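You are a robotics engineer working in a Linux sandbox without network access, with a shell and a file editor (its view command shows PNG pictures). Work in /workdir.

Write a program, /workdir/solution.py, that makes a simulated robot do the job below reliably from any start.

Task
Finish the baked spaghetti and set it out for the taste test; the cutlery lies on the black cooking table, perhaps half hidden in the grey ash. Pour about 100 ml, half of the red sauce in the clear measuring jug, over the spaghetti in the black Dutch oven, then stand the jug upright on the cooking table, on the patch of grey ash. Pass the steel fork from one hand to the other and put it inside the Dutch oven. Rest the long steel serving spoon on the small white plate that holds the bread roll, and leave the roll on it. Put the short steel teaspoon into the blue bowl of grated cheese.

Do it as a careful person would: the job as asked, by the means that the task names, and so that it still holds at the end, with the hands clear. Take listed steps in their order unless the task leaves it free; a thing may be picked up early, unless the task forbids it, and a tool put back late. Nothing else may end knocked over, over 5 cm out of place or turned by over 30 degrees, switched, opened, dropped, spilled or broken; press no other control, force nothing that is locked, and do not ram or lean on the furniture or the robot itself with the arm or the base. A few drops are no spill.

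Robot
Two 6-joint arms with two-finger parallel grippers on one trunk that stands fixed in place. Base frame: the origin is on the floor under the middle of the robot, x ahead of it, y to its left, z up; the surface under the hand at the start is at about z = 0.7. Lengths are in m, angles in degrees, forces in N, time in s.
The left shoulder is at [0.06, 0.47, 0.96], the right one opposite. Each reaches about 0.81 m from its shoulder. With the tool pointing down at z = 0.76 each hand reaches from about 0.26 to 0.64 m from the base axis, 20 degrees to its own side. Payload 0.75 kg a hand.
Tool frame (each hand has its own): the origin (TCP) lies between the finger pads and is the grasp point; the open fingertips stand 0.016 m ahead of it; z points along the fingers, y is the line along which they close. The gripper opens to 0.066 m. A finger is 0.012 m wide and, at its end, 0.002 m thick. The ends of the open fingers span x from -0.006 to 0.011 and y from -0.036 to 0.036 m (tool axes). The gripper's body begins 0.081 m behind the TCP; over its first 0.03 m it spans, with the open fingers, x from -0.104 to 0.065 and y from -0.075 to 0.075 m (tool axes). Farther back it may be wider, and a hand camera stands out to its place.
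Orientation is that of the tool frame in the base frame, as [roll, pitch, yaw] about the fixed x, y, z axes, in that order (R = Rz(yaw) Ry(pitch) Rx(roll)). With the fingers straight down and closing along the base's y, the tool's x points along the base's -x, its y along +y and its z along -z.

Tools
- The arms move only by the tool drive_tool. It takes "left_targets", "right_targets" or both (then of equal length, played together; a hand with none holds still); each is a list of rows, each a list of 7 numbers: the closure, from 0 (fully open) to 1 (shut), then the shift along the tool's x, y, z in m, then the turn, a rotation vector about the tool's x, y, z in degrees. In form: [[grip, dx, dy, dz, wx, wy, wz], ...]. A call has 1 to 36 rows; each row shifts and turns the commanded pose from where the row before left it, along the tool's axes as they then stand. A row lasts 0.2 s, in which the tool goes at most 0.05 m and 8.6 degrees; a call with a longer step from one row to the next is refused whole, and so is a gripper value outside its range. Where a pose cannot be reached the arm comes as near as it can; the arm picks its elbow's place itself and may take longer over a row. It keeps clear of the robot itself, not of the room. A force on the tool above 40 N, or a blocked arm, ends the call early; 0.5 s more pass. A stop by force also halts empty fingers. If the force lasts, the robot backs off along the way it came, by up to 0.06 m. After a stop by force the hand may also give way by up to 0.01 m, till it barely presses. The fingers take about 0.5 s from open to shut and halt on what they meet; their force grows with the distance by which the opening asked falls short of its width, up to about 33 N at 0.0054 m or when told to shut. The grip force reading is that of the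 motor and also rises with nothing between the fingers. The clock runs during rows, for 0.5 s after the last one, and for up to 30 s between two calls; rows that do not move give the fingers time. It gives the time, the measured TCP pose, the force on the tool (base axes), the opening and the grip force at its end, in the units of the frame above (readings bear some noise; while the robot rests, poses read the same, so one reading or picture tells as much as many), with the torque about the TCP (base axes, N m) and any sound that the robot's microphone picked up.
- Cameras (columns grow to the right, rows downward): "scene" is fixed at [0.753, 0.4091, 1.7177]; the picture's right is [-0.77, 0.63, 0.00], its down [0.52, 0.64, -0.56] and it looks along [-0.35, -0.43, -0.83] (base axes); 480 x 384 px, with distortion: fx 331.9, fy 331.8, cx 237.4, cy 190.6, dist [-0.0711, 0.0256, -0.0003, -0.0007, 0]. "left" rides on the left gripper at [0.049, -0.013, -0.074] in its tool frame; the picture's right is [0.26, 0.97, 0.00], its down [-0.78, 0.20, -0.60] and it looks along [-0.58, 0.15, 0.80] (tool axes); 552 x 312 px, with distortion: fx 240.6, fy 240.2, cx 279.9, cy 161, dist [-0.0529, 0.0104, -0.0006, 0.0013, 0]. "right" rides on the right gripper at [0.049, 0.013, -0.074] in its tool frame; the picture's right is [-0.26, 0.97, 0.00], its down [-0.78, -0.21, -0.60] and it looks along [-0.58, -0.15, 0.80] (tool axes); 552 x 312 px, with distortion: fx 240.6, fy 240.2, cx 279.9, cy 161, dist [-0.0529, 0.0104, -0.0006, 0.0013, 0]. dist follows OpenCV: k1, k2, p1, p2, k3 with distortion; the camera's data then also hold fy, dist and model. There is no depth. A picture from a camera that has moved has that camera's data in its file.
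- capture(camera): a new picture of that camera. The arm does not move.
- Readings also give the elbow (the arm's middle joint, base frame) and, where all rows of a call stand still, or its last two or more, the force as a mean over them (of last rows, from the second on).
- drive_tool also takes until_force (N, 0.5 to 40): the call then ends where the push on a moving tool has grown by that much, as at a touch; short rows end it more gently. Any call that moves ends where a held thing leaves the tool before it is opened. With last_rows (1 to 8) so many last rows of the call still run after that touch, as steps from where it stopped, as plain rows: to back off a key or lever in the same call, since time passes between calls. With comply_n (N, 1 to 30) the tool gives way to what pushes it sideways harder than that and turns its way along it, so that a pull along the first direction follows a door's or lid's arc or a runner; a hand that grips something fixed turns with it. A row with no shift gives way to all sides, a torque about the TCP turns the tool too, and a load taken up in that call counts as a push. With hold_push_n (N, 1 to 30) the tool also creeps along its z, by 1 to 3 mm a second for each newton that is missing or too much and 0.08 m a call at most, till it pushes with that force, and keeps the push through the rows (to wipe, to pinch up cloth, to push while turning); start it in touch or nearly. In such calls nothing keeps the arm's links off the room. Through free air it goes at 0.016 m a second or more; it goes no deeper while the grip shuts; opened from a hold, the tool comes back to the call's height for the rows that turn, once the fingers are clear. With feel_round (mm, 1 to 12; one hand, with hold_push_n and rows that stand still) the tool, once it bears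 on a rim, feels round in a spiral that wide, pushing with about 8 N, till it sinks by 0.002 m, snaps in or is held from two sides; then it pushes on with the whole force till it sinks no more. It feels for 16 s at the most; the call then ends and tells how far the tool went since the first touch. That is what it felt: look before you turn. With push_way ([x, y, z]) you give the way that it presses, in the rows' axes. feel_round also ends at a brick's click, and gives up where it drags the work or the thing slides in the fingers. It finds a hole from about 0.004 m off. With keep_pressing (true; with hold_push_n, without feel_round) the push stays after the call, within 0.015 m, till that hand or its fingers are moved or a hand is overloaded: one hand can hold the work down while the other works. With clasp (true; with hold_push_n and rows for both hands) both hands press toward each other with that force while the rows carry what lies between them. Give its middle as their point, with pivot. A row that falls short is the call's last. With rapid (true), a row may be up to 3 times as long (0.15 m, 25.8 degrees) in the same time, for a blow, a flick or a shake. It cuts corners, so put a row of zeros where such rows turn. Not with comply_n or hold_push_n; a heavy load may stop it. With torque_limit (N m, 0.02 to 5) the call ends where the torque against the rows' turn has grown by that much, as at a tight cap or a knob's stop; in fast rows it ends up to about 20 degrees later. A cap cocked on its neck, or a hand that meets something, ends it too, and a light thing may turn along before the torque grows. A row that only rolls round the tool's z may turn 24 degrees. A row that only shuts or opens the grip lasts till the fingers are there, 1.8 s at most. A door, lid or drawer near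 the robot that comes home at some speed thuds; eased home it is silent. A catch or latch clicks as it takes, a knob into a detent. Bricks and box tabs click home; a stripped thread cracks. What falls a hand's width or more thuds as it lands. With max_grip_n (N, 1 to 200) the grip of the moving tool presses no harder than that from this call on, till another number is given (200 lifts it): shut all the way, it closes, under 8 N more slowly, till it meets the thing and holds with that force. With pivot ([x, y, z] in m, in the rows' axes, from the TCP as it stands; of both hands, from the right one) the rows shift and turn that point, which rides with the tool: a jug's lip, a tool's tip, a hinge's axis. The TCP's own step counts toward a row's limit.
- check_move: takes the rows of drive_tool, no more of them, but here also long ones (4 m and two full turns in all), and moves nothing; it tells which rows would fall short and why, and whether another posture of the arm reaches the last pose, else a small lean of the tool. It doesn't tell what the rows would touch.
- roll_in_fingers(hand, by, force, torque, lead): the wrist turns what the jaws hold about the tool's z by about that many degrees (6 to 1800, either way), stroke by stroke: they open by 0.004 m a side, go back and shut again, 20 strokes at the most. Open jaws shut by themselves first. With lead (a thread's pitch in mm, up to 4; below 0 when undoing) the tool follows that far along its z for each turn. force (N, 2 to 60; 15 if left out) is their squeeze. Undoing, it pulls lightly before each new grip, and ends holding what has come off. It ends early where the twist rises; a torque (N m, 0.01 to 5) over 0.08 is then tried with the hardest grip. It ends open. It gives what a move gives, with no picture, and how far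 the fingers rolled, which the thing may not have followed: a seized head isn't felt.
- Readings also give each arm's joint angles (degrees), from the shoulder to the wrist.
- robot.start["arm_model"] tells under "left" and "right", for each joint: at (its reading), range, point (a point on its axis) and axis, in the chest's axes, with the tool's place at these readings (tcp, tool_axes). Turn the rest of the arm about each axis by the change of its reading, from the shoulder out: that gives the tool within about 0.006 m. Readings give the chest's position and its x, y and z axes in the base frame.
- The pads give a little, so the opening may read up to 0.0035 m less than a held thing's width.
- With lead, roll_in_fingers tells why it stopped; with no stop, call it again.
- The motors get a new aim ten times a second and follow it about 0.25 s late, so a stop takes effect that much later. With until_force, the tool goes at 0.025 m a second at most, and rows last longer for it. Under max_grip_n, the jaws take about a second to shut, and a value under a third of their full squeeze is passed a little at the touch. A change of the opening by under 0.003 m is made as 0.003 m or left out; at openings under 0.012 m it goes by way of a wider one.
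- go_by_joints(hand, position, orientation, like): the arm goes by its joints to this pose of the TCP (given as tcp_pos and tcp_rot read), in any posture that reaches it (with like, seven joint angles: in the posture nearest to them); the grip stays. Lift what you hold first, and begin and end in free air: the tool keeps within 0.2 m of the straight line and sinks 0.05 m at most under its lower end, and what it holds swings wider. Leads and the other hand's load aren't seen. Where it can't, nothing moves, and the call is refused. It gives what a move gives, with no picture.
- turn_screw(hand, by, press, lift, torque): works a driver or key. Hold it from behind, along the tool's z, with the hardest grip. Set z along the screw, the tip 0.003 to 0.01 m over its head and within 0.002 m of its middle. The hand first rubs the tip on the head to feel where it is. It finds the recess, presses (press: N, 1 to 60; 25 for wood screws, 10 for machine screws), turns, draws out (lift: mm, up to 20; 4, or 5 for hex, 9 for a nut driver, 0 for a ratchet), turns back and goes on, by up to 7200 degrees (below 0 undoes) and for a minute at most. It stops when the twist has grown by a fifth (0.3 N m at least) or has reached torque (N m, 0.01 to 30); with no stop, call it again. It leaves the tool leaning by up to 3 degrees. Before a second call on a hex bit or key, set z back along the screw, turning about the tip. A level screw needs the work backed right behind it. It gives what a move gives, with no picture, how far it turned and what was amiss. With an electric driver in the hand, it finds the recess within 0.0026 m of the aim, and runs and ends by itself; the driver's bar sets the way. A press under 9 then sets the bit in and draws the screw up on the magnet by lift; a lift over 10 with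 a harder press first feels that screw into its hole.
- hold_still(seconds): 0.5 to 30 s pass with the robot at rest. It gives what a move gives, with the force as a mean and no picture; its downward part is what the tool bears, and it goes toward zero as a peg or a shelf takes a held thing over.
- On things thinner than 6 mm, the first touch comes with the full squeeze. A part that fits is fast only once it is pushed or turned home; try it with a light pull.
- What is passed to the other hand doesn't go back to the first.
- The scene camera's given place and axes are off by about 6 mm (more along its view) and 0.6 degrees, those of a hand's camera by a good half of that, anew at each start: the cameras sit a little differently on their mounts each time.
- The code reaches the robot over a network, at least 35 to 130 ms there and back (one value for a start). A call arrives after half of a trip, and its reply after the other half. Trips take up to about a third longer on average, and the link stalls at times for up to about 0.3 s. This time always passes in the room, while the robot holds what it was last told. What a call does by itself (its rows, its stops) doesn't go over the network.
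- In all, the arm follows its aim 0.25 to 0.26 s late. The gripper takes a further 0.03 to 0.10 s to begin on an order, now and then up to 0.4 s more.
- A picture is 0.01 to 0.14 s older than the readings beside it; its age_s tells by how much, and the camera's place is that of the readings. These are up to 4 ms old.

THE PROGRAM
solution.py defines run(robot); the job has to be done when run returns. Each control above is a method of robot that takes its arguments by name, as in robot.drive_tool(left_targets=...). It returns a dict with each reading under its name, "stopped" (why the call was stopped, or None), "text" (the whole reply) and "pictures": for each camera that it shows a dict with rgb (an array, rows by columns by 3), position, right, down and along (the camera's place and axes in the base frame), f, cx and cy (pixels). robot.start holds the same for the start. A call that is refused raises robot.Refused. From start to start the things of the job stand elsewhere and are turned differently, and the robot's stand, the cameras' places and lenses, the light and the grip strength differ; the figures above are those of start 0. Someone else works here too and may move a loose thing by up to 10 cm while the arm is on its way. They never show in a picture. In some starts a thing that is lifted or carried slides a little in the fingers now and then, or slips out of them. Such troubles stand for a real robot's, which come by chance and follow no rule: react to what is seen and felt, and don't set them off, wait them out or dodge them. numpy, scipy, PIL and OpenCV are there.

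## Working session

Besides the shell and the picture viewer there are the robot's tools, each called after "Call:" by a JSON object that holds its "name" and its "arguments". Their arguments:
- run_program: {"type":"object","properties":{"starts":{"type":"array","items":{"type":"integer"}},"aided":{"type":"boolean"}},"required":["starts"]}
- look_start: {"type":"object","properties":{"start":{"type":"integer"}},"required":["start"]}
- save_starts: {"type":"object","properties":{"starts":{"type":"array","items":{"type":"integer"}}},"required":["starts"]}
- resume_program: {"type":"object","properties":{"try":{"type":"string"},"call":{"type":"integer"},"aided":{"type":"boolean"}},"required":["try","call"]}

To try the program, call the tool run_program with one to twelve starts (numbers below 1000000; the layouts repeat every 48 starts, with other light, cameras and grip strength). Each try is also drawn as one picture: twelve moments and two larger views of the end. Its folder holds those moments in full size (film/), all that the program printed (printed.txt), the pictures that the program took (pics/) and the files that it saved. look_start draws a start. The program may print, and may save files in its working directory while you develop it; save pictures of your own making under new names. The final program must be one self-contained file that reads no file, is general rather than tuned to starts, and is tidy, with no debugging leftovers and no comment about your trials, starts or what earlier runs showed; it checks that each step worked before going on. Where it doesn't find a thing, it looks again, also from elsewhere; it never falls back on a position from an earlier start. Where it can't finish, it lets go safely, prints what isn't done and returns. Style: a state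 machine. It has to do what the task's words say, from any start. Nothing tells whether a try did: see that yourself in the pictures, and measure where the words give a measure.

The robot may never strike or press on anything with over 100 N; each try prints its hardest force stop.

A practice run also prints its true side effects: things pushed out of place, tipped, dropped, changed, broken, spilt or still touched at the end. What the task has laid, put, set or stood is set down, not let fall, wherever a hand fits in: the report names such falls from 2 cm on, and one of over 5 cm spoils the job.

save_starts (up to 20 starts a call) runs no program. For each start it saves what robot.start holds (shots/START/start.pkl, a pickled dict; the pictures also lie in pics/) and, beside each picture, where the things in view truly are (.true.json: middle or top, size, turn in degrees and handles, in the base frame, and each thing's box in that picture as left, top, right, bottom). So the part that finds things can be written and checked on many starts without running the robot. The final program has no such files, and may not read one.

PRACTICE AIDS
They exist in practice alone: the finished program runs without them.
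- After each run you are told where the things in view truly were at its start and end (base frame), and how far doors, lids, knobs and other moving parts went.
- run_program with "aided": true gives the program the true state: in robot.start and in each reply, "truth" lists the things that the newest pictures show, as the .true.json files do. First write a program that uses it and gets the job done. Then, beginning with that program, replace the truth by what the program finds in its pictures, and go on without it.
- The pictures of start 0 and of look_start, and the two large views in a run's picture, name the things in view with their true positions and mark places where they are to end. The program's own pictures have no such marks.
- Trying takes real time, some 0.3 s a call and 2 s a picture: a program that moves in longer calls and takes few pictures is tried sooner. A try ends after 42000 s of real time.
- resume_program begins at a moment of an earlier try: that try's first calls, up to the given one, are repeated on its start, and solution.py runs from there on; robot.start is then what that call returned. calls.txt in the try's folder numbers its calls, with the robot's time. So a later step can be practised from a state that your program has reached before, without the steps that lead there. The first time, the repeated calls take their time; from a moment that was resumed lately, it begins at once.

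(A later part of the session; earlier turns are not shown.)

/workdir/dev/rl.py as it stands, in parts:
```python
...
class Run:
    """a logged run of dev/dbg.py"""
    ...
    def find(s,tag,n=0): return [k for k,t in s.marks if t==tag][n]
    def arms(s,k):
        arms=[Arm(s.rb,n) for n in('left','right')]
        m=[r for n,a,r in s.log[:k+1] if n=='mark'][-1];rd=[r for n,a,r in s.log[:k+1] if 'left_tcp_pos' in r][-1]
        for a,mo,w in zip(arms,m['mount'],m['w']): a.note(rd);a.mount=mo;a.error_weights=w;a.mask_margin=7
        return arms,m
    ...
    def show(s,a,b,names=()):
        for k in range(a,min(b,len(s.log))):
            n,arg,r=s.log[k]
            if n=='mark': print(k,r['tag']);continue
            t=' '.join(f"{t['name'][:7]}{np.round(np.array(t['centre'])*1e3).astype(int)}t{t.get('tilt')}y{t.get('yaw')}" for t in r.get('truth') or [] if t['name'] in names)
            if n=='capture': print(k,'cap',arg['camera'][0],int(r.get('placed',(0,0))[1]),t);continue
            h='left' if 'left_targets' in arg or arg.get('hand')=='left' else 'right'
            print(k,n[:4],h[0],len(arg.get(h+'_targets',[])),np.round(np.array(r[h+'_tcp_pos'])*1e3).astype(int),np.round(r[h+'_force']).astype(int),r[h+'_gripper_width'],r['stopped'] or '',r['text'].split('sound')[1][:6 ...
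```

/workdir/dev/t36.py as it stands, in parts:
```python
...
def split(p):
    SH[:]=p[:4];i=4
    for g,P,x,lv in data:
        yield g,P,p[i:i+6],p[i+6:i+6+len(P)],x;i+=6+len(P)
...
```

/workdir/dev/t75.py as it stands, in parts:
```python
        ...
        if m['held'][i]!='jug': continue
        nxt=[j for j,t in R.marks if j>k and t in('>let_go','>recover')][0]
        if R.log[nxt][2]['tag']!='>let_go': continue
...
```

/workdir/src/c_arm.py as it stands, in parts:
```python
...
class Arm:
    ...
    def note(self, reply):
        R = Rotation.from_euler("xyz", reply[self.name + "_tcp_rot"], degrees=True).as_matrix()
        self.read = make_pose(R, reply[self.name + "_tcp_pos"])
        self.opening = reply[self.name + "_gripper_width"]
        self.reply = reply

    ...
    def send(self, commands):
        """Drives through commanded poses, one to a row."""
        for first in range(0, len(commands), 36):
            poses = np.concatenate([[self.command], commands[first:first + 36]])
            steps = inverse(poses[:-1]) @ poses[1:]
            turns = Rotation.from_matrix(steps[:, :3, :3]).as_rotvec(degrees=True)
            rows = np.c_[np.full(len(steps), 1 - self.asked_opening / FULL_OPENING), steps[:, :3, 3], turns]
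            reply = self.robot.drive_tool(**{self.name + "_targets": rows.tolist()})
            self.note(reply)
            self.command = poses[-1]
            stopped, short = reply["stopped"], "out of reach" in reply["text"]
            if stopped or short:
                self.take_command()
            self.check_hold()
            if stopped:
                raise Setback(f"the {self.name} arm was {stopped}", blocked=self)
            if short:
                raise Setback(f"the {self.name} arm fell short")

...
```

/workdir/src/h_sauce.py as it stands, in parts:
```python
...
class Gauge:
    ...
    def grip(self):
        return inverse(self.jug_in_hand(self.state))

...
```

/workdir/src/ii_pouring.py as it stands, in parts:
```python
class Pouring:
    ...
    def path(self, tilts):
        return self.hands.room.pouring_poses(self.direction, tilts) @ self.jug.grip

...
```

Call:
{"name": "run_program", "arguments": {"starts": [136,138,139,140,141,142,143,130,72,81,63,66], "aided": true}}

```text
start 136: the program ran to its end; ended at 388 s after 180 calls; force stops 0; side effects: none; picture: runs/029_start136/film.png
truly, at the start (base frame, m): measuring jug middle [0.339, -0.001, 0.772], turned -6.0 degrees; dutch oven middle [0.391, -0.321, 0.777], turned 80.0 degrees; cooking table coal spot top [0.45, 0.18, 0.7], turned -90.0 degrees; fork middle [0.452, 0.385, 0.711], turned -172.0 degrees; serving spoon middle [0.41, 0.11, 0.711], turned 0.0 degrees; bread plate middle [0.53, 0.0, 0.71], turned -90.0 degrees; teaspoon middle [0.403, 0.232, 0.707], turned -23.0 degrees; parmesan bowl middle [0.56, 0.261, 0.728], turned -167.0 degrees; wire bail middle [0.298, -0.302, 0.835], turned to -0.0 degrees (shut 0.0, open 90.0); cheesy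 meatball middle [0.289, -0.246, 0.79]; plain meatball middle [0.416, -0.2, 0.787]; baked spaghetti serving middle [0.384, -0.213, 0.765]; baked spaghetti serving middle [0.31, -0.246, 0.763]; cheesy meatball middle [0.473, -0.237, 0.787]; baked spaghetti serving middle [0.378, -0.275, 0.767]; baked spaghetti serving middle [0.283, -0.305, 0.768]
truly, at the end (base frame, m): measuring jug middle [0.408, 0.259, 0.772], turned 121.0 degrees; dutch oven middle [0.391, -0.321, 0.777], turned 80.0 degrees; cooking table coal spot top [0.45, 0.18, 0.7], turned -90.0 degrees; fork middle [0.391, -0.339, 0.798], turned 179.0 degrees; serving spoon middle [0.483, 0.011, 0.726], turned -75.0 degrees; bread plate middle [0.53, 0.0, 0.71], turned -90.0 degrees; teaspoon middle [0.566, 0.227, 0.75], turned 104.0 degrees; parmesan bowl middle [0.56, 0.261, 0.728], turned -167.0 degrees; wire bail middle [0.298, -0.302, 0.835], turned to -0.0 degrees (shut 0.0, open 90.0); cheesy meatball middle [0.36, -0.452, 0.799]; plain meatball middle [0.393, -0.457, 0.791]; cheesy meatball middle [0.428, -0.441, 0.801]; baked spaghetti serving middle [0.316, -0.403, 0.767]; baked spaghetti serving middle [0.366, -0.43, 0.769]; baked spaghetti serving middle [0.286, -0.358, 0.768]; cheesy meatball middle [0.461, -0.433, 0.792]
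truly, parts that move: wire bail turns from 0 (shut) to 90 (open) degrees: -0 at the start, -0 to -0 on the way, -0 at the end
The job is done.
su maro maro taju po stju stju ch tafo pafo lacu ch lacu ch lacu ch fi left 108 keep 107 real 662

start 138: the program ran to its end; ended at 376 s after 170 calls; force stops 0; side effects: none; picture: runs/029_start138/film.png
truly, at the start (base frame, m): measuring jug middle [0.385, -0.014, 0.772], turned -163.0 degrees; dutch oven middle [0.52, -0.34, 0.777], turned 84.0 degrees; cooking table coal spot top [0.5, 0.18, 0.7], turned -90.0 degrees; fork middle [0.431, 0.323, 0.711], turned 172.0 degrees; serving spoon middle [0.495, 0.179, 0.711], turned 175.0 degrees; bread plate middle [0.58, 0.0, 0.71], turned -90.0 degrees; teaspoon middle [0.38, 0.265, 0.707], turned 0.0 degrees; parmesan bowl middle [0.636, 0.317, 0.728], turned -127.0 degrees; cheesy meatball middle [0.412, -0.273, 0.79]; wire bail middle [0.425, -0.328, 0.835], turned to -0.0 degrees (shut 0.0, open 90.0); baked spaghetti serving middle [0.433, -0.272, 0.763]; plain meatball middle [0.536, -0.218, 0.787]; baked spaghetti serving middle [0.505, -0.233, 0.765]; baked spaghetti serving middle [0.411, -0.332, 0.768]; baked spaghetti serving middle [0.504, -0.295, 0.767]; bread roll middle [0.58, 0.0, 0.73]
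truly, at the end (base frame, m): measuring jug middle [0.56, 0.193, 0.772], turned -5.0 degrees; dutch oven middle [0.52, -0.34, 0.777], turned 84.0 degrees; cooking table coal spot top [0.5, 0.18, 0.7], turned -90.0 degrees; fork middle [0.506, -0.345, 0.798], turned 180.0 degrees; serving spoon middle [0.552, -0.039, 0.726], turned 120.0 degrees; bread plate middle [0.58, 0.0, 0.71], turned -90.0 degrees; teaspoon middle [0.614, 0.342, 0.75], turned -46.0 degrees; parmesan bowl middle [0.635, 0.317, 0.728], turned -127.0 degrees; wire bail middle [0.425, -0.328, 0.835], turned to -0.0 degrees (shut 0.0, open 90.0); baked spaghetti serving middle [0.418, -0.385, 0.769]; cheesy meatball middle [0.499, -0.473, 0.799]; baked spaghetti serving middle [0.451, -0.427, 0.767]; baked spaghetti serving middle [0.411, -0.332, 0.768]; cheesy meatball middle [0.412, -0.273, 0.79]; plain meatball middle [0.532, -0.476, 0.791]; baked spaghetti serving middle [0.503, -0.451, 0.769]
truly, parts that move: wire bail turns from 0 (shut) to 90 (open) degrees: -0 at the start, -0 to -0 on the way, -0 at the end
The job is done.
su maro maro taju po stju stju ch tafo pafo lacu ch lacu ch lacu ch fi left 109 keep 107 real 631

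start 139: the program ran to its end; ended at 378 s after 180 calls; force stops 0; side effects: none; picture: runs/029_start139/film.png
truly, at the start (base frame, m): measuring jug middle [0.333, -0.022, 0.772], turned -163.0 degrees; dutch oven middle [0.422, -0.342, 0.777], turned 168.0 degrees; cooking table coal spot top [0.45, 0.18, 0.7], turned -90.0 degrees; fork middle [0.323, 0.353, 0.711], turned 24.0 degrees; serving spoon middle [0.41, 0.11, 0.711], turned 0.0 degrees; bread plate middle [0.53, 0.0, 0.71], turned -90.0 degrees; teaspoon middle [0.345, 0.235, 0.707], turned -30.0 degrees; parmesan bowl middle [0.523, 0.269, 0.728], turned -130.0 degrees; cheesy meatball middle [0.341, -0.257, 0.787]; cheesy meatball middle [0.437, -0.214, 0.786]; baked spaghetti serving middle [0.35, -0.264, 0.766]; plain meatball middle [0.302, -0.313, 0.787]; baked spaghetti serving middle [0.441, -0.236, 0.768]; baked spaghetti serving middle [0.409, -0.299, 0.77]; baked spaghetti serving middle [0.314, -0.345, 0.765]; baked spaghetti serving middle [0.375, -0.353, 0.767]
truly, at the end (base frame, m): measuring jug middle [0.405, 0.218, 0.772], turned 169.0 degrees; dutch oven middle [0.422, -0.342, 0.777], turned 168.0 degrees; cooking table coal spot top [0.45, 0.18, 0.7], turned -90.0 degrees; fork middle [0.412, -0.357, 0.797], turned -179.0 degrees; serving spoon middle [0.491, -0.025, 0.726], turned -30.0 degrees; bread plate middle [0.53, 0.0, 0.71], turned -90.0 degrees; teaspoon middle [0.523, 0.238, 0.75], turned 90.0 degrees; parmesan bowl middle [0.523, 0.269, 0.728], turned -130.0 degrees; wire bail middle [0.4, -0.435, 0.835], turned to -0.0 degrees (shut 0.0, open 90.0); cheesy meatball middle [0.343, -0.442, 0.79]; baked spaghetti serving middle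 [0.344, -0.42, 0.763]; plain meatball middle [0.302, -0.313, 0.787]; baked spaghetti serving middle [0.402, -0.45, 0.768]; baked spaghetti serving middle [0.314, -0.345, 0.765]; baked spaghetti serving middle [0.375, -0.353, 0.767]; baked spaghetti serving middle [0.435, -0.387, 0.77]
truly, parts that move: wire bail turns from 0 (shut) to 90 (open) degrees: -0 at the start, -0 to -0 on the way, -0 at the end
The job is done.
su maro maro maro taju po stju stju ch tafo pafo lacu ch lacu ch lacu ch fi left 107 keep 105 real 721

start 140: the program ran to its end; ended at 455 s after 214 calls; force stops 0; side effects: none; picture: runs/029_start140/film.png
truly, at the start (base frame, m): measuring jug middle [0.336, 0.019, 0.772], turned 3.0 degrees; dutch oven middle [0.47, -0.351, 0.777], turned 146.0 degrees; cooking table coal spot top [0.45, 0.18, 0.7], turned -90.0 degrees; fork middle [0.36, 0.33, 0.711], turned 0.0 degrees; serving spoon middle [0.401, 0.147, 0.711], turned 3.0 degrees; bread plate middle [0.53, 0.0, 0.71], turned -90.0 degrees; teaspoon middle [0.327, 0.286, 0.707], turned 179.0 degrees; parmesan bowl middle [0.59, 0.365, 0.728], turned -9.0 degrees; cheesy meatball middle [0.426, -0.242, 0.787]; plain meatball middle [0.37, -0.279, 0.787]; baked spaghetti serving middle [0.433, -0.252, 0.766]; cheesy meatball middle [0.531, -0.238, 0.786]; baked spaghetti serving middle [0.368, -0.313, 0.765]; baked spaghetti serving middle [0.474, -0.307, 0.77]; baked spaghetti serving middle [0.527, -0.26, 0.768]; baked spaghetti serving middle [0.423, -0.344, 0.767]
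truly, at the end (base frame, m): measuring jug middle [0.491, 0.26, 0.772], turned 91.0 degrees; dutch oven middle [0.47, -0.351, 0.777], turned 146.0 degrees; cooking table coal spot top [0.45, 0.18, 0.7], turned -90.0 degrees; fork middle [0.473, -0.355, 0.797], turned -179.0 degrees; serving spoon middle [0.481, 0.012, 0.725], turned -75.0 degrees; bread plate middle [0.53, 0.0, 0.71], turned -90.0 degrees; teaspoon middle [0.569, 0.389, 0.75], turned -44.0 degrees; parmesan bowl middle [0.59, 0.365, 0.728], turned -9.0 degrees; wire bail middle [0.415, -0.429, 0.835], turned to -0.0 degrees (shut 0.0, open 90.0); cheesy meatball middle [0.36, -0.414, 0.79]; baked spaghetti serving middle [0.369, -0.395, 0.763]; baked spaghetti serving middle [0.411, -0.443, 0.768]; plain meatball middle [0.37, -0.279, 0.787]; baked spaghetti serving middle [0.461, -0.463, 0.769]; baked spaghetti serving middle [0.369, -0.313, 0.765]; baked spaghetti serving middle [0.423, -0.344, 0.767]
truly, parts that move: wire bail turns from 0 (shut) to 90 (open) degrees: -0 at the start, -0 to -0 on the way, -0 at the end
TAKE_FORK: the fork is not where it was
LAY_CUTLERY: the teaspoon has slipped out of the left hand
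The job is done.
su maro maro taju taju po stju stju ch tafo re se tafo pafo lacu ch lacu ch lacu re se lacu ch fi left 97 keep 96 real 768

start 141: the program ran to its end; ended at 372 s after 171 calls; force stops 0; side effects: none; picture: runs/029_start141/film.png
truly, at the start (base frame, m): measuring jug middle [0.315, 0.02, 0.772], turned 180.0 degrees; dutch oven middle [0.443, -0.261, 0.777], turned -165.0 degrees; cooking table coal spot top [0.45, 0.23, 0.7], turned -90.0 degrees; fork middle [0.45, 0.419, 0.711], turned 173.0 degrees; serving spoon middle [0.41, 0.16, 0.711], turned 0.0 degrees; bread plate middle [0.53, 0.05, 0.71], turned -90.0 degrees; teaspoon middle [0.405, 0.301, 0.707], turned -58.0 degrees; parmesan bowl middle [0.534, 0.269, 0.728], turned 109.0 degrees; cheesy meatball middle [0.398, -0.14, 0.786]; cheesy meatball middle [0.332, -0.222, 0.787]; baked spaghetti serving middle [0.412, -0.158, 0.768]; baked spaghetti serving middle [0.344, -0.224, 0.766]; baked spaghetti serving middle [0.412, -0.229, 0.77]; cheesy meatball middle [0.515, -0.151, 0.792]; baked spaghetti serving middle [0.482, -0.159, 0.765]; plain meatball middle [0.323, -0.289, 0.787]
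truly, at the end (base frame, m): measuring jug middle [0.362, 0.276, 0.772], turned 118.0 degrees; dutch oven middle [0.443, -0.261, 0.777], turned -165.0 degrees; cooking table coal spot top [0.45, 0.23, 0.7], turned -90.0 degrees; fork middle [0.431, -0.27, 0.798], turned -178.0 degrees; serving spoon middle [0.483, 0.036, 0.725], turned 75.0 degrees; bread plate middle [0.53, 0.05, 0.71], turned -90.0 degrees; teaspoon middle [0.505, 0.252, 0.75], turned 29.0 degrees; parmesan bowl middle [0.534, 0.269, 0.728], turned 109.0 degrees; wire bail middle [0.465, -0.354, 0.835], turned to -0.0 degrees (shut 0.0, open 90.0); cheesy meatball middle [0.418, -0.386, 0.79]; plain meatball middle [0.323, -0.289, 0.787]; baked spaghetti serving middle [0.348, -0.313, 0.765]; baked spaghetti serving middle [0.41, -0.366, 0.763]; cheesy meatball middle [0.332, -0.222, 0.787]; baked spaghetti serving middle [0.407, -0.292, 0.767]; baked spaghetti serving middle [0.474, -0.366, 0.768]
truly, parts that move: wire bail turns from 0 (shut) to 90 (open) degrees: -0 at the start, -0 to -0 on the way, -0 at the end
The job is done.
su maro maro taju po stju stju ch tafo pafo lacu ch lacu ch lacu ch fi left 110 keep 109 real 627

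start 142: the program ran to its end; ended at 455 s after 198 calls; force stops 0; side effects: none; picture: runs/029_start142/film.png
truly, at the start (base frame, m): measuring jug middle [0.365, 0.02, 0.772], turned 180.0 degrees; dutch oven middle [0.495, -0.263, 0.777], turned -83.0 degrees; cooking table coal spot top [0.5, 0.23, 0.7], turned -90.0 degrees; fork middle [0.407, 0.423, 0.711], turned -177.0 degrees; serving spoon middle [0.414, 0.223, 0.711], turned 167.0 degrees; bread plate middle [0.58, 0.05, 0.71], turned -90.0 degrees; teaspoon middle [0.38, 0.315, 0.707], turned 0.0 degrees; parmesan bowl middle [0.617, 0.369, 0.728], turned -46.0 degrees; cheesy meatball middle [0.425, -0.159, 0.801]; cheesy meatball middle [0.395, -0.177, 0.792]; plain meatball middle [0.453, -0.133, 0.791]; cheesy meatball middle [0.486, -0.128, 0.799]; baked spaghetti serving middle [0.437, -0.164, 0.768]; baked spaghetti serving middle [0.399, -0.211, 0.765]; baked spaghetti serving middle [0.487, -0.151, 0.769]; cheesy meatball middle [0.369, -0.291, 0.786]
truly, at the end (base frame, m): measuring jug middle [0.529, 0.29, 0.772], turned 118.0 degrees; dutch oven middle [0.495, -0.263, 0.777], turned -83.0 degrees; cooking table coal spot top [0.5, 0.23, 0.7], turned -90.0 degrees; serving spoon middle [0.563, 0.005, 0.726], turned 135.0 degrees; bread plate middle [0.58, 0.05, 0.71], turned -90.0 degrees; teaspoon middle [0.637, 0.338, 0.751], turned 119.0 degrees; parmesan bowl middle [0.617, 0.369, 0.728], turned -46.0 degrees; cheesy meatball middle [0.442, -0.367, 0.787]; cheesy meatball middle [0.369, -0.291, 0.786]; baked spaghetti serving middle [0.445, -0.356, 0.766]; plain meatball middle [0.507, -0.386, 0.787]; baked spaghetti serving middle [0.389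, -0.28, 0.768]; baked spaghetti serving middle [0.459, -0.289, 0.77]
truly, parts that move: wire bail turns from 0 (shut) to 90 (open) degrees: -0 at the start, -0 to -0 on the way, -0 at the end
PASS_FORK: the fork has slipped out of the left hand
PASS_FORK: the fork has slipped out of the left hand
The fork was not found on the table.
The fork was not found on the table.
Not done: passing the fork, placing the fork
su maro taju po stju stju ch tafo pafo re se tafo pafo re se su lacu ch lacu ch fi left 108 keep 107 real 679

start 143: the program ran to its end; ended at 389 s after 189 calls; force stops 0; side effects: none; picture: runs/029_start143/film.png
truly, at the start (base frame, m): measuring jug middle [0.315, -0.03, 0.772], turned 180.0 degrees; dutch oven middle [0.456, -0.348, 0.777], turned 12.0 degrees; cooking table coal spot top [0.45, 0.18, 0.7], turned -90.0 degrees; fork middle [0.32, 0.363, 0.711], turned -180.0 degrees; serving spoon middle [0.41, 0.11, 0.711], turned 0.0 degrees; bread plate middle [0.53, 0.0, 0.71], turned -90.0 degrees; teaspoon middle [0.356, 0.243, 0.707], turned -31.0 degrees; parmesan bowl middle [0.595, 0.245, 0.728], turned 174.0 degrees; wire bail middle [0.439, -0.254, 0.835], turned to -0.0 degrees (shut 0.0, open 90.0); cheesy meatball middle [0.488, -0.225, 0.79]; baked spaghetti serving middle [0.383, -0.264, 0.769]; baked spaghetti serving middle [0.431, -0.241, 0.768]; baked spaghetti serving middle [0.352, -0.308, 0.767]; baked spaghetti serving middle [0.496, -0.245, 0.763]; baked spaghetti serving middle [0.426, -0.314, 0.77]; cheesy meatball middle [0.322, -0.368, 0.799]
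truly, at the end (base frame, m): measuring jug middle [0.429, 0.259, 0.772], turned 89.0 degrees; dutch oven middle [0.456, -0.348, 0.777], turned 12.0 degrees; fork middle [0.444, -0.347, 0.796], turned 179.0 degrees; serving spoon middle [0.483, 0.01, 0.726], turned -76.0 degrees; bread plate middle [0.53, 0.0, 0.71], turned -90.0 degrees; teaspoon middle [0.574, 0.22, 0.75], turned 45.0 degrees; parmesan bowl middle [0.595, 0.245, 0.728], turned 174.0 degrees; cheesy meatball middle [0.358, -0.426, 0.801]; cheesy meatball middle [0.323, -0.368, 0.799]; plain meatball middle [0.33, -0.399, 0.791]; cheesy meatball middle [0.378, -0.454, 0.792]; baked spaghetti serving middle [0.362, -0.414, 0.768]; baked spaghetti serving middle [0.345, -0.365, 0.769]; baked spaghetti serving middle [0.411, -0.448, 0.765]; baked spaghetti serving middle [0.422, -0.378, 0.771]; wire bail middle [0.439, -0.254, 0.835], turned to -0.0 degrees (shut 0.0, open 90.0)
truly, parts that move: wire bail turns from 0 (shut) to 90 (open) degrees: -0 at the start, -0 to -0 on the way, -0 at the end
TAKE_FORK: the fork has slipped out of the left hand
The job is done.
su maro maro taju po stju stju ch tafo re se tafo pafo lacu ch lacu ch lacu ch fi left 99 keep 98 real 697

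start 130: the program ran to its end; ended at 332 s after 156 calls; force stops 0; side effects: none; picture: runs/029_start130/film.png
truly, at the start (base frame, m): measuring jug middle [0.315, 0.02, 0.772], turned 180.0 degrees; dutch oven middle [0.427, -0.293, 0.777], turned 17.0 degrees; cooking table coal spot top [0.45, 0.23, 0.7], turned -90.0 degrees; fork middle [0.365, 0.416, 0.711], turned 9.0 degrees; serving spoon middle [0.41, 0.16, 0.711], turned 0.0 degrees; bread plate middle [0.53, 0.05, 0.71], turned -90.0 degrees; teaspoon middle [0.406, 0.269, 0.707], turned 34.0 degrees; parmesan bowl middle [0.568, 0.387, 0.728], turned -146.0 degrees; wire bail middle [0.402, -0.201, 0.835], turned to -0.0 degrees (shut 0.0, open 90.0); cheesy meatball middle [0.448, -0.168, 0.79]; baked spaghetti serving middle [0.346, -0.216, 0.769]; baked spaghetti serving middle [0.393, -0.189, 0.768]; baked spaghetti serving middle [0.32, -0.262, 0.767]; cheesy meatball middle [0.296, -0.325, 0.799]; baked spaghetti serving middle [0.457, -0.187, 0.763]; baked spaghetti serving middle [0.395, -0.262, 0.77]
truly, at the end (base frame, m): measuring jug middle [0.519, 0.243, 0.772], turned -32.0 degrees; dutch oven middle [0.427, -0.293, 0.777], turned 17.0 degrees; cooking table coal spot top [0.45, 0.23, 0.7], turned -90.0 degrees; fork middle [0.42, -0.294, 0.796], turned -179.0 degrees; serving spoon middle [0.484, 0.057, 0.726], turned -75.0 degrees; bread plate middle [0.53, 0.05, 0.71], turned -90.0 degrees; teaspoon middle [0.541, 0.375, 0.749], turned 35.0 degrees; parmesan bowl middle [0.568, 0.387, 0.728], turned -146.0 degrees; cheesy meatball middle [0.336, -0.38, 0.801]; cheesy meatball middle [0.359, -0.406, 0.792]; plain meatball middle [0.306,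 -0.356, 0.791]; cheesy meatball middle [0.296, -0.325, 0.799]; baked spaghetti serving middle [0.339, -0.367, 0.768]; baked spaghetti serving middle [0.392, -0.396, 0.765]; baked spaghetti serving middle [0.318, -0.32, 0.769]; cheesy meatball middle [0.476, -0.412, 0.786]
truly, parts that move: wire bail turns from 0 (shut) to 90 (open) degrees: -0 at the start, -0 to -0 on the way, -0 at the end
LAY_CUTLERY: the teaspoon is not where it was
The job is done.
su maro taju po stju stju ch tafo pafo lacu ch lacu ch lacu re se lacu ch fi left 99 keep 98 real 571

start 72: the program ran to its end; ended at 389 s after 180 calls; force stops 0; side effects: none; picture: runs/029_start72/film.png
truly, at the start (base frame, m): measuring jug middle [0.315, -0.08, 0.772], turned 180.0 degrees; dutch oven middle [0.423, -0.418, 0.777], turned -107.0 degrees; cooking table coal spot top [0.45, 0.13, 0.7], turned -90.0 degrees; fork middle [0.36, 0.28, 0.711], turned 0.0 degrees; serving spoon middle [0.41, 0.06, 0.711], turned 0.0 degrees; bread plate middle [0.53, -0.05, 0.71], turned -90.0 degrees; teaspoon middle [0.389, 0.182, 0.707], turned 116.0 degrees; parmesan bowl middle [0.57, 0.254, 0.728], turned -68.0 degrees; cheesy meatball middle [0.402, -0.294, 0.801]; cheesy meatball middle [0.368, -0.299, 0.792]; plain meatball middle [0.439, -0.283, 0.791]; cheesy meatball middle [0.47, -0.291, 0.799]; baked spaghetti serving middle [0.411, -0.304, 0.768]; baked spaghetti serving middle [0.357, -0.331, 0.765]; baked spaghetti serving middle [0.461, -0.313, 0.769]; cheesy meatball middle [0.297, -0.392, 0.786]
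truly, at the end (base frame, m): measuring jug middle [0.472, 0.155, 0.772], turned -47.0 degrees; dutch oven middle [0.423, -0.418, 0.777], turned -107.0 degrees; cooking table coal spot top [0.45, 0.13, 0.7], turned -90.0 degrees; fork middle [0.429, -0.419, 0.795], turned 157.0 degrees; serving spoon middle [0.468, -0.044, 0.721], turned -44.0 degrees; bread plate middle [0.53, -0.05, 0.71], turned -90.0 degrees; teaspoon middle [0.583, 0.23, 0.748], turned 117.0 degrees; parmesan bowl middle [0.57, 0.254, 0.728], turned -68.0 degrees; cheesy meatball middle [0.331, -0.491, 0.787]; cheesy meatball middle [0.297, -0.392, 0.786]; plain meatball middle [0.383, -0.535, 0.787]; baked spaghetti serving middle [0.339, -0.482, 0.766]; baked spaghetti serving middle [0.319, -0.39, 0.768]; baked spaghetti serving middle [0.379, -0.428, 0.77]; wire bail middle [0.513, -0.448, 0.835], turned to -0.0 degrees (shut 0.0, open 90.0); cheesy meatball middle [0.368, -0.299, 0.792]
truly, parts that move: wire bail turns from 0 (shut) to 90 (open) degrees: -0 at the start, -0 to -0 on the way, -0 at the end
The job is done.
su maro maro taju po stju stju ch tafo pafo lacu ch lacu ch lacu ch fi left 107 keep 105 real 687

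start 81: the program ran to its end; ended at 345 s after 173 calls; force stops 0; side effects: none; picture: runs/029_start81/film.png
truly, at the start (base frame, m): measuring jug middle [0.372, 0.006, 0.772], turned 102.0 degrees; dutch oven middle [0.488, -0.37, 0.777], turned -84.0 degrees; cooking table coal spot top [0.5, 0.18, 0.7], turned -90.0 degrees; fork middle [0.395, 0.39, 0.711], turned -172.0 degrees; serving spoon middle [0.448, 0.17, 0.711], turned -9.0 degrees; bread plate middle [0.58, 0.0, 0.71], turned -90.0 degrees; teaspoon middle [0.38, 0.265, 0.707], turned 0.0 degrees; parmesan bowl middle [0.628, 0.36, 0.728], turned -85.0 degrees; cheesy meatball middle [0.421, -0.264, 0.801]; plain meatball middle [0.45, -0.239, 0.791]; cheesy meatball middle [0.391, -0.281, 0.792]; cheesy meatball middle [0.482, -0.235, 0.799]; baked spaghetti serving middle [0.432, -0.269, 0.768]; baked spaghetti serving middle [0.394, -0.315, 0.765]; baked spaghetti serving middle [0.483, -0.258, 0.769]; baked spaghetti serving middle [0.462, -0.333, 0.771]
truly, at the end (base frame, m): measuring jug middle [0.502, 0.258, 0.772], turned 95.0 degrees; dutch oven middle [0.488, -0.37, 0.777], turned -84.0 degrees; cooking table coal spot top [0.5, 0.18, 0.7], turned -90.0 degrees; fork middle [0.49, -0.367, 0.796], turned -180.0 degrees; serving spoon middle [0.531, -0.003, 0.726], turned -62.0 degrees; bread plate middle [0.58, 0.0, 0.71], turned -90.0 degrees; teaspoon middle [0.611, 0.39, 0.75], turned -60.0 degrees; parmesan bowl middle [0.628, 0.36, 0.728], turned -85.0 degrees; cheesy meatball middle [0.362, -0.395, 0.786]; cheesy meatball middle [0.432, -0.473, 0.787]; baked spaghetti serving middle [0.382, -0.384, 0.768]; baked spaghetti serving middle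 [0.435, -0.462, 0.766]; cheesy meatball middle [0.391, -0.281, 0.792]; baked spaghetti serving middle [0.451, -0.395, 0.77]; plain meatball middle [0.496, -0.493, 0.787]; baked spaghetti serving middle [0.394, -0.315, 0.765]
truly, parts that move: wire bail turns from 0 (shut) to 90 (open) degrees: -0 at the start, -0 to -0 on the way, -0 at the end
The job is done.
su maro taju taju po stju stju ch tafo pafo lacu ch lacu ch lacu ch fi left 110 keep 108 real 607

start 63: the program ran to its end; ended at 420 s after 187 calls; force stops 0; side effects: none; picture: runs/029_start63/film.png
truly, at the start (base frame, m): measuring jug middle [0.265, -0.03, 0.772], turned 180.0 degrees; dutch oven middle [0.412, -0.376, 0.777], turned -29.0 degrees; cooking table coal spot top [0.4, 0.18, 0.7], turned -90.0 degrees; fork middle [0.33, 0.386, 0.711], turned 0.0 degrees; serving spoon middle [0.36, 0.11, 0.711], turned 0.0 degrees; bread plate middle [0.48, 0.0, 0.71], turned -90.0 degrees; teaspoon middle [0.39, 0.226, 0.707], turned 98.0 degrees; parmesan bowl middle [0.498, 0.259, 0.728], turned -113.0 degrees; cheesy meatball middle [0.362, -0.495, 0.786]; cheesy meatball middle [0.466, -0.48, 0.787]; baked spaghetti serving middle [0.413, -0.421, 0.77]; baked spaghetti serving middle [0.364, -0.472, 0.768]; wire bail middle [0.46, -0.293, 0.835], turned to -0.0 degrees (shut 0.0, open 90.0); cheesy meatball middle [0.287, -0.372, 0.801]; cheesy meatball middle [0.284, -0.407, 0.792]; baked spaghetti serving middle [0.459, -0.471, 0.766]
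truly, at the end (base frame, m): measuring jug middle [0.328, 0.218, 0.772], turned 118.0 degrees; dutch oven middle [0.412, -0.376, 0.777], turned -29.0 degrees; cooking table coal spot top [0.4, 0.18, 0.7], turned -90.0 degrees; fork middle [0.402, -0.376, 0.798], turned -180.0 degrees; serving spoon middle [0.434, -0.002, 0.727], turned 75.0 degrees; bread plate middle [0.48, 0.0, 0.71], turned -89.0 degrees; teaspoon middle [0.473, 0.236, 0.75], turned 44.0 degrees; parmesan bowl middle [0.498, 0.259, 0.728], turned -113.0 degrees; cheesy meatball middle [0.286, -0.371, 0.801]; cheesy meatball middle [0.284, -0.406, 0.792]; cheesy meatball middle [0.362, -0.495, 0.786]; plain meatball middle [0.282, -0.334, 0.791]; baked spaghetti serving middle [0.314, -0.423, 0.765]; cheesy meatball middle [0.297, -0.305, 0.799]; baked spaghetti serving middle [0.364, -0.472, 0.768]; baked spaghetti serving middle [0.298, -0.366, 0.768]
truly, parts that move: wire bail turns from 0 (shut) to 90 (open) degrees: -0 at the start, -0 to -0 on the way, -0 at the end
The job is done.
su maro maro taju taju po stju stju ch tafo pafo lacu ch lacu ch lacu ch fi left 96 keep 94 real 776

start 66: the program ran to its end; ended at 500 s after 209 calls; force stops 0; side effects: serving spoon tipped; serving spoon on the floor; serving spoon was dropped, not set down; picture: runs/029_start66/film.png
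truly, at the start (base frame, m): measuring jug middle [0.315, -0.03, 0.772], turned 180.0 degrees; dutch oven middle [0.429, -0.272, 0.777], turned 1.0 degrees; cooking table coal spot top [0.45, 0.18, 0.7], turned -90.0 degrees; fork middle [0.376, 0.368, 0.711], turned -18.0 degrees; serving spoon middle [0.41, 0.11, 0.711], turned 0.0 degrees; bread plate middle [0.53, 0.0, 0.71], turned -90.0 degrees; teaspoon middle [0.34, 0.238, 0.707], turned 60.0 degrees; parmesan bowl middle [0.472, 0.215, 0.728], turned -81.0 degrees; wire bail middle [0.429, -0.177, 0.835], turned to -0.0 degrees (shut 0.0, open 90.0); baked spaghetti serving middle [0.372, -0.176, 0.769]; cheesy meatball middle [0.294, -0.268, 0.799]; baked spaghetti serving middle [0.334, -0.214, 0.767]; baked spaghetti serving middle [0.424, -0.163, 0.768]; cheesy meatball middle [0.483, -0.157, 0.79]; baked spaghetti serving middle [0.317, -0.269, 0.769]; plain meatball middle [0.296, -0.3, 0.791]
truly, at the end (base frame, m): measuring jug middle [0.398, 0.133, 0.772], turned -7.0 degrees; dutch oven middle [0.429, -0.272, 0.777], turned 1.0 degrees; cooking table coal spot top [0.45, 0.18, 0.7], turned -90.0 degrees; fork middle [0.41, -0.281, 0.8], turned 179.0 degrees; bread plate middle [0.53, 0.0, 0.71], turned -90.0 degrees; teaspoon middle [0.469, 0.177, 0.749], turned 86.0 degrees; parmesan bowl middle [0.472, 0.215, 0.728], turned -81.0 degrees; cheesy meatball middle [0.319, -0.331, 0.801]; cheesy meatball middle [0.333, -0.362, 0.792]; plain meatball middle [0.296, -0.3, 0.791]; cheesy meatball middle [0.294, -0.268, 0.799]; cheesy meatball middle [0.444, -0.4, 0.786]; baked spaghetti serving middle [0.367, -0.362, 0.765]; baked spaghetti serving middle [0.325, -0.32, 0.768]; baked spaghetti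 serving middle [0.435, -0.379, 0.768]; baked spaghetti serving middle [0.391, -0.295, 0.771]
truly, parts that move: wire bail turns from 0 (shut) to 90 (open) degrees: -0 at the start, -0 to -0 on the way, -0 at the end
LAY_CUTLERY: the serving spoon has slipped out of the left hand
The serving spoon was not found on the table.
The serving spoon was not found on the table.
Not done: placing the serving spoon
su maro maro taju po stju stju ch tafo pafo lacu ch lacu re se su lacu ch fi left 110 keep 108 real 823
```

```bash
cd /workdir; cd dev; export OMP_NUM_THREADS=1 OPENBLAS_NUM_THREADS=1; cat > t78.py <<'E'
# all losses of a held thing: grip, opening, where
from rl import *
TN={'jug':'measuring jug'}
for run in sys.argv[1:]:
    R=Run(run)
    for k,(n,a,r) in enumerate(R.log):
        if n=='drive_tool' and r['stopped'] and 'left the tool' in r['stopped']:
            h='left' if 'left_targets' in a else 'right';g=[j for j,t in R.marks if j<k and t=='<grasp'][-1];m=R.log[g][2]
            nm=m['held'][h=='right'];grip=m['things'][nm][1];gr=R.log[g-1][2]
            tr=[t for j in range(g-8,g) for t in (R.log[j][2].get('truth') or []) if t['name']==TN.get(nm,nm)][-1]
            ops=[x[2][h+'_gripper_width'] for x in R.log[g-1:k+1] if x[0]=='drive_tool']
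            after=[t for j in range(k,len(R.log)) for t in (R.log[j][2].get('truth') or []) if t['name']==TN.get(nm,nm)][:1]
            print(run[2:].replace('start',''),k,nm[:7],h[0],'grip',np.round(grip[:3,3]*1e3).astype(int),'lean%.0f'%np.degrees(np.arcsin(grip[0,2])),'t',tr['tilt'],'open',np.round(np.array(ops)*1e3,1),r['stopped'].split('(')[0][11:],'of',len(a[h+'_targets']),
                  'tcp',np.round(np.array(gr[h+'_tcp_pos'])*1e3).astype(int),'>',np.round(np.array(r[h+'_tcp_pos'])*1e3).astype(int),np.round(r[h+'_tcp_rot']).astype(int),'lands',[(np.round(np.array(t['centre'])*1e3).astype(int).tolist(),t['tilt']) for t in after])
E
python3 t78.py $(cd ../runs; ls -d 019* 021* 022* 027* 028* 029* | while read r; do [ -f $r/log.pkl ] && echo $r; done) 2>&1 | tail -30
```

```text
9_3 59 jug r grip [ 78  -3 106] lean0 t 0 open [47.9  0. ] row 10  of 36 tcp [250 -20 808] > [246 -24 965] [-178    0  -94] lands [([278, -50, 772], 0)]
9_3 252 fork l grip [ 2  0 17] lean0 t 1 open [0.] row 7  of 7 tcp [427 314 719] > [424 314 746] [-179    0   87] lands [([424, 305, 711], 0)]
9_3 402 fork l grip [ 0  0 17] lean0 t 0 open [6.1 0. ] row 12  of 36 tcp [368 351 717] > [368 350 918] [-180    1   18] lands [([292, 313, 709], 2)]
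1_18 75 teaspoo l grip [ 9  0 18] lean0 t 7 open [4.6 4.6 0. ] row 6  of 14 tcp [346 244 719] > [338 250 844] [ 178    0 -120] lands [([313, 199, 707], 5)]
2_13 50 serving l grip [22  0 24] lean18 t 1 open [7.8 7.8 0. ] row 8  of 14 tcp [297 160 720] > [299 158 763] [ 179  -17 -147] lands [([325, 175, 711], 1)]
2_14 314 serving l grip [42  0 23] lean-35 t 3 open [8.2 8.2 0. ] row 6  of 36 tcp [410 106 725] > [392  90 858] [-173  -36   -9] lands [([459, 121, 711], 0)]
7_65 323 serving l grip [32  0 21] lean-35 t 16 open [7.2 0. ] row 7  of 7 tcp [291 253 722] > [288 253 749] [-178  -36  -83] lands [([290, 217, 711], 17)]
7_73 241 teaspoo l grip [ 3  0 20] lean35 t 0 open [4.6 0. ] row 6  of 6 tcp [357 196 726] > [355 198 748] [ 175   36 -168] lands [([331, 183, 707], 5)]
8_130 111 jug l grip [ 33 -46 122] lean-3 t 1 open [2.6 2.6 0. ] row 11  of 36 tcp [289  66 820] > [ 296   70 1037] [-179    1 -144] lands [([271, 67, 755], 86)]
8_135 50 serving l grip [25  0 24] lean18 t 3 open [7.6 7.6 0. ] row 6  of 36 tcp [488 108 728] > [481 118 852] [176  16 176] lands [([434, 122, 711], 17)]
9_140 335 teaspoo l grip [-2  0 17] lean35 t 4 open [4.7 0. ] row 7  of 8 tcp [319 229 716] > [320 228 753] [179 -33  74] lands [([322, 233, 707], 5)]
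9_142 151 fork l grip [ 1  0 19] lean0 t 0 open [5.7 5.7 0. ] row 8  of 36 tcp [405 425 721] > [405 418 949] [-177    0 -174] lands [([489, 420, 711], 0)]
9_142 185 fork l grip [-12   0  17] lean18 t 0 open [6.5 6.5 0. ] row 8  of 27 tcp [501 420 718] > [475 453 900] [-175  -19 -170] lands [([629, 553, 17], 65)]
9_143 171 fork l grip [ 7  0 19] lean0 t 0 open [6.1 0. ] row 5  of 7 tcp [313 363 719] > [322 361 754] [180  -2   4] lands [([329, 362, 711], 0)]
```

View /workdir/runs/029_start142/film.png

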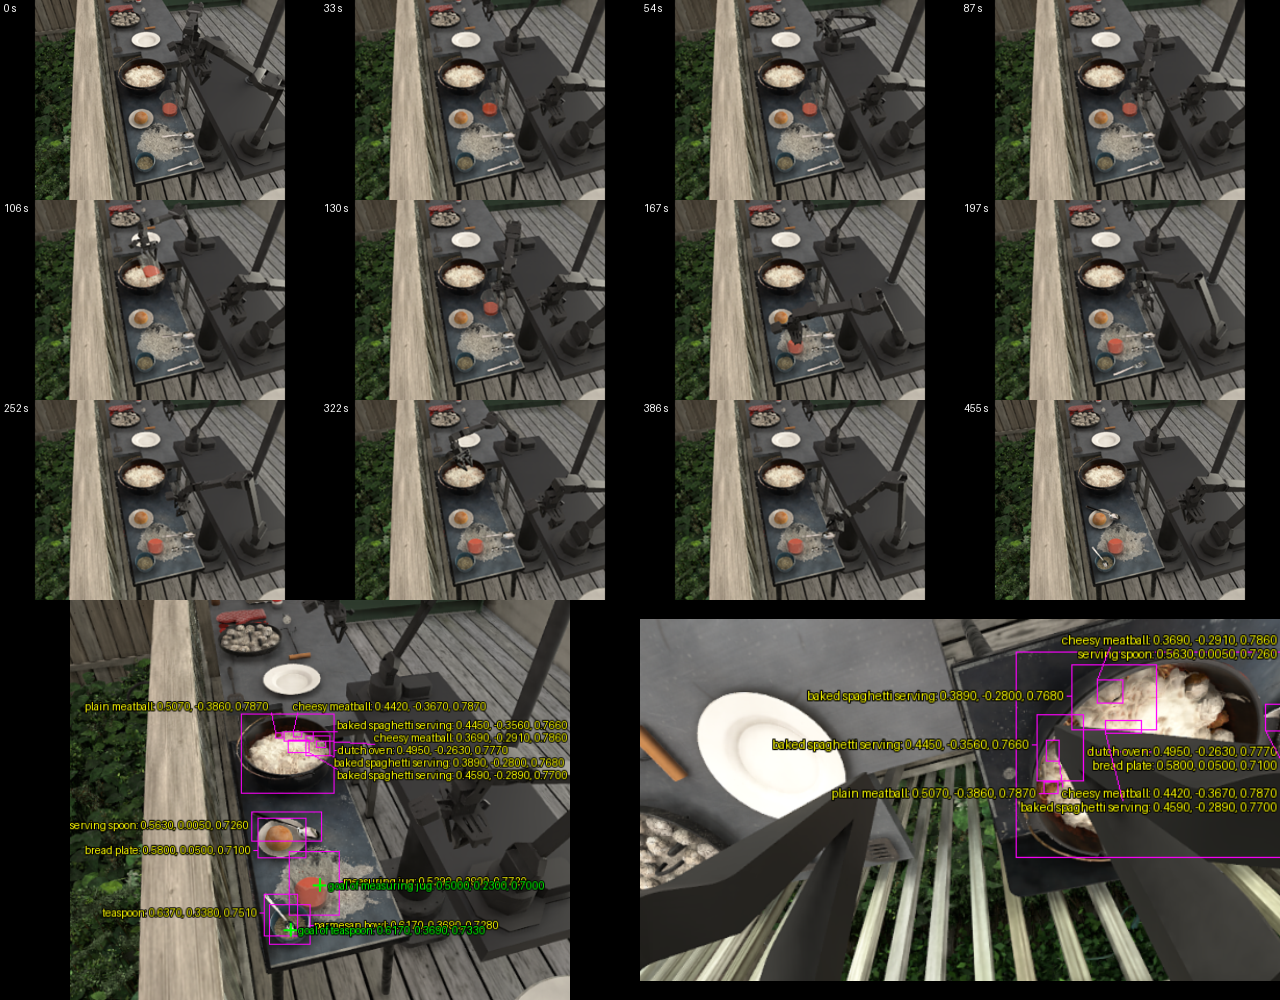

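```bash
cd /workdir/dev; export OMP_NUM_THREADS=1 OPENBLAS_NUM_THREADS=1; python3 - <<'E'
from rl import *
R=Run('029_start66');e=R.find('>recover');R.show(e-12,e+2,('serving spoon',))
import os
# things that were displaced while not in a hand
o=[]
for run in sorted(os.listdir('../runs')):
    if run[:3] not in('019','021','022','027','028','029') or not os.path.exists(f'../runs/{run}/log.pkl'): continue
    R=Run(run);last={};TN={'jug':'measuring jug'}
    for k,(n,a,r) in enumerate(R.log):
        if n=='mark':
            for h in r['held']:
                if h: last.pop(TN.get(h,h),None)
            held=[TN.get(h,h) for h in r['held']];continue
        for t in r.get('truth') or []:
            nm=t['name']
            if nm in('measuring jug','dutch oven','fork','serving spoon','teaspoon','bread plate','parmesan bowl') and k>1 and nm not in held:
                c=np.array(t['centre'])
                if nm in last and np.linalg.norm(c-last[nm])>.02: o.append(f'{run[1:].replace("_start",":")} {nm[:8]} {np.linalg.norm(c-last[nm])*1e3:.0f}')
                last[nm]=c
print(' | '.join(o))
E
```

```text
231 driv l 5 [530 337 727] [-12   3   8] 0.0279  
232 cap l 0 serving[502 323 711]t2y30.0
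233 >confirm
234 <confirm
235 >grasp
236 driv l 1 [532 337 728] [-4  2  5] 0.0078  
237 <grasp
238 driv l 8 [525 339 754] [ 10  -3 -11] 0.0078  
239 driv l 4 [532 338 769] [  0   2 -10] 0.0078  
240 <take
241 >put
242 driv l 36 [474   1 813] [ 5 -3  6] 0.0  
243 >recover
244 driv l 8 [475  29 878] [ 18 -18  -5] 0.0  Traceback (most recent call last):
  File "<stdin>", line 16, in <module>
NameError: name 'held' is not defined. Did you mean: 'help'?
```

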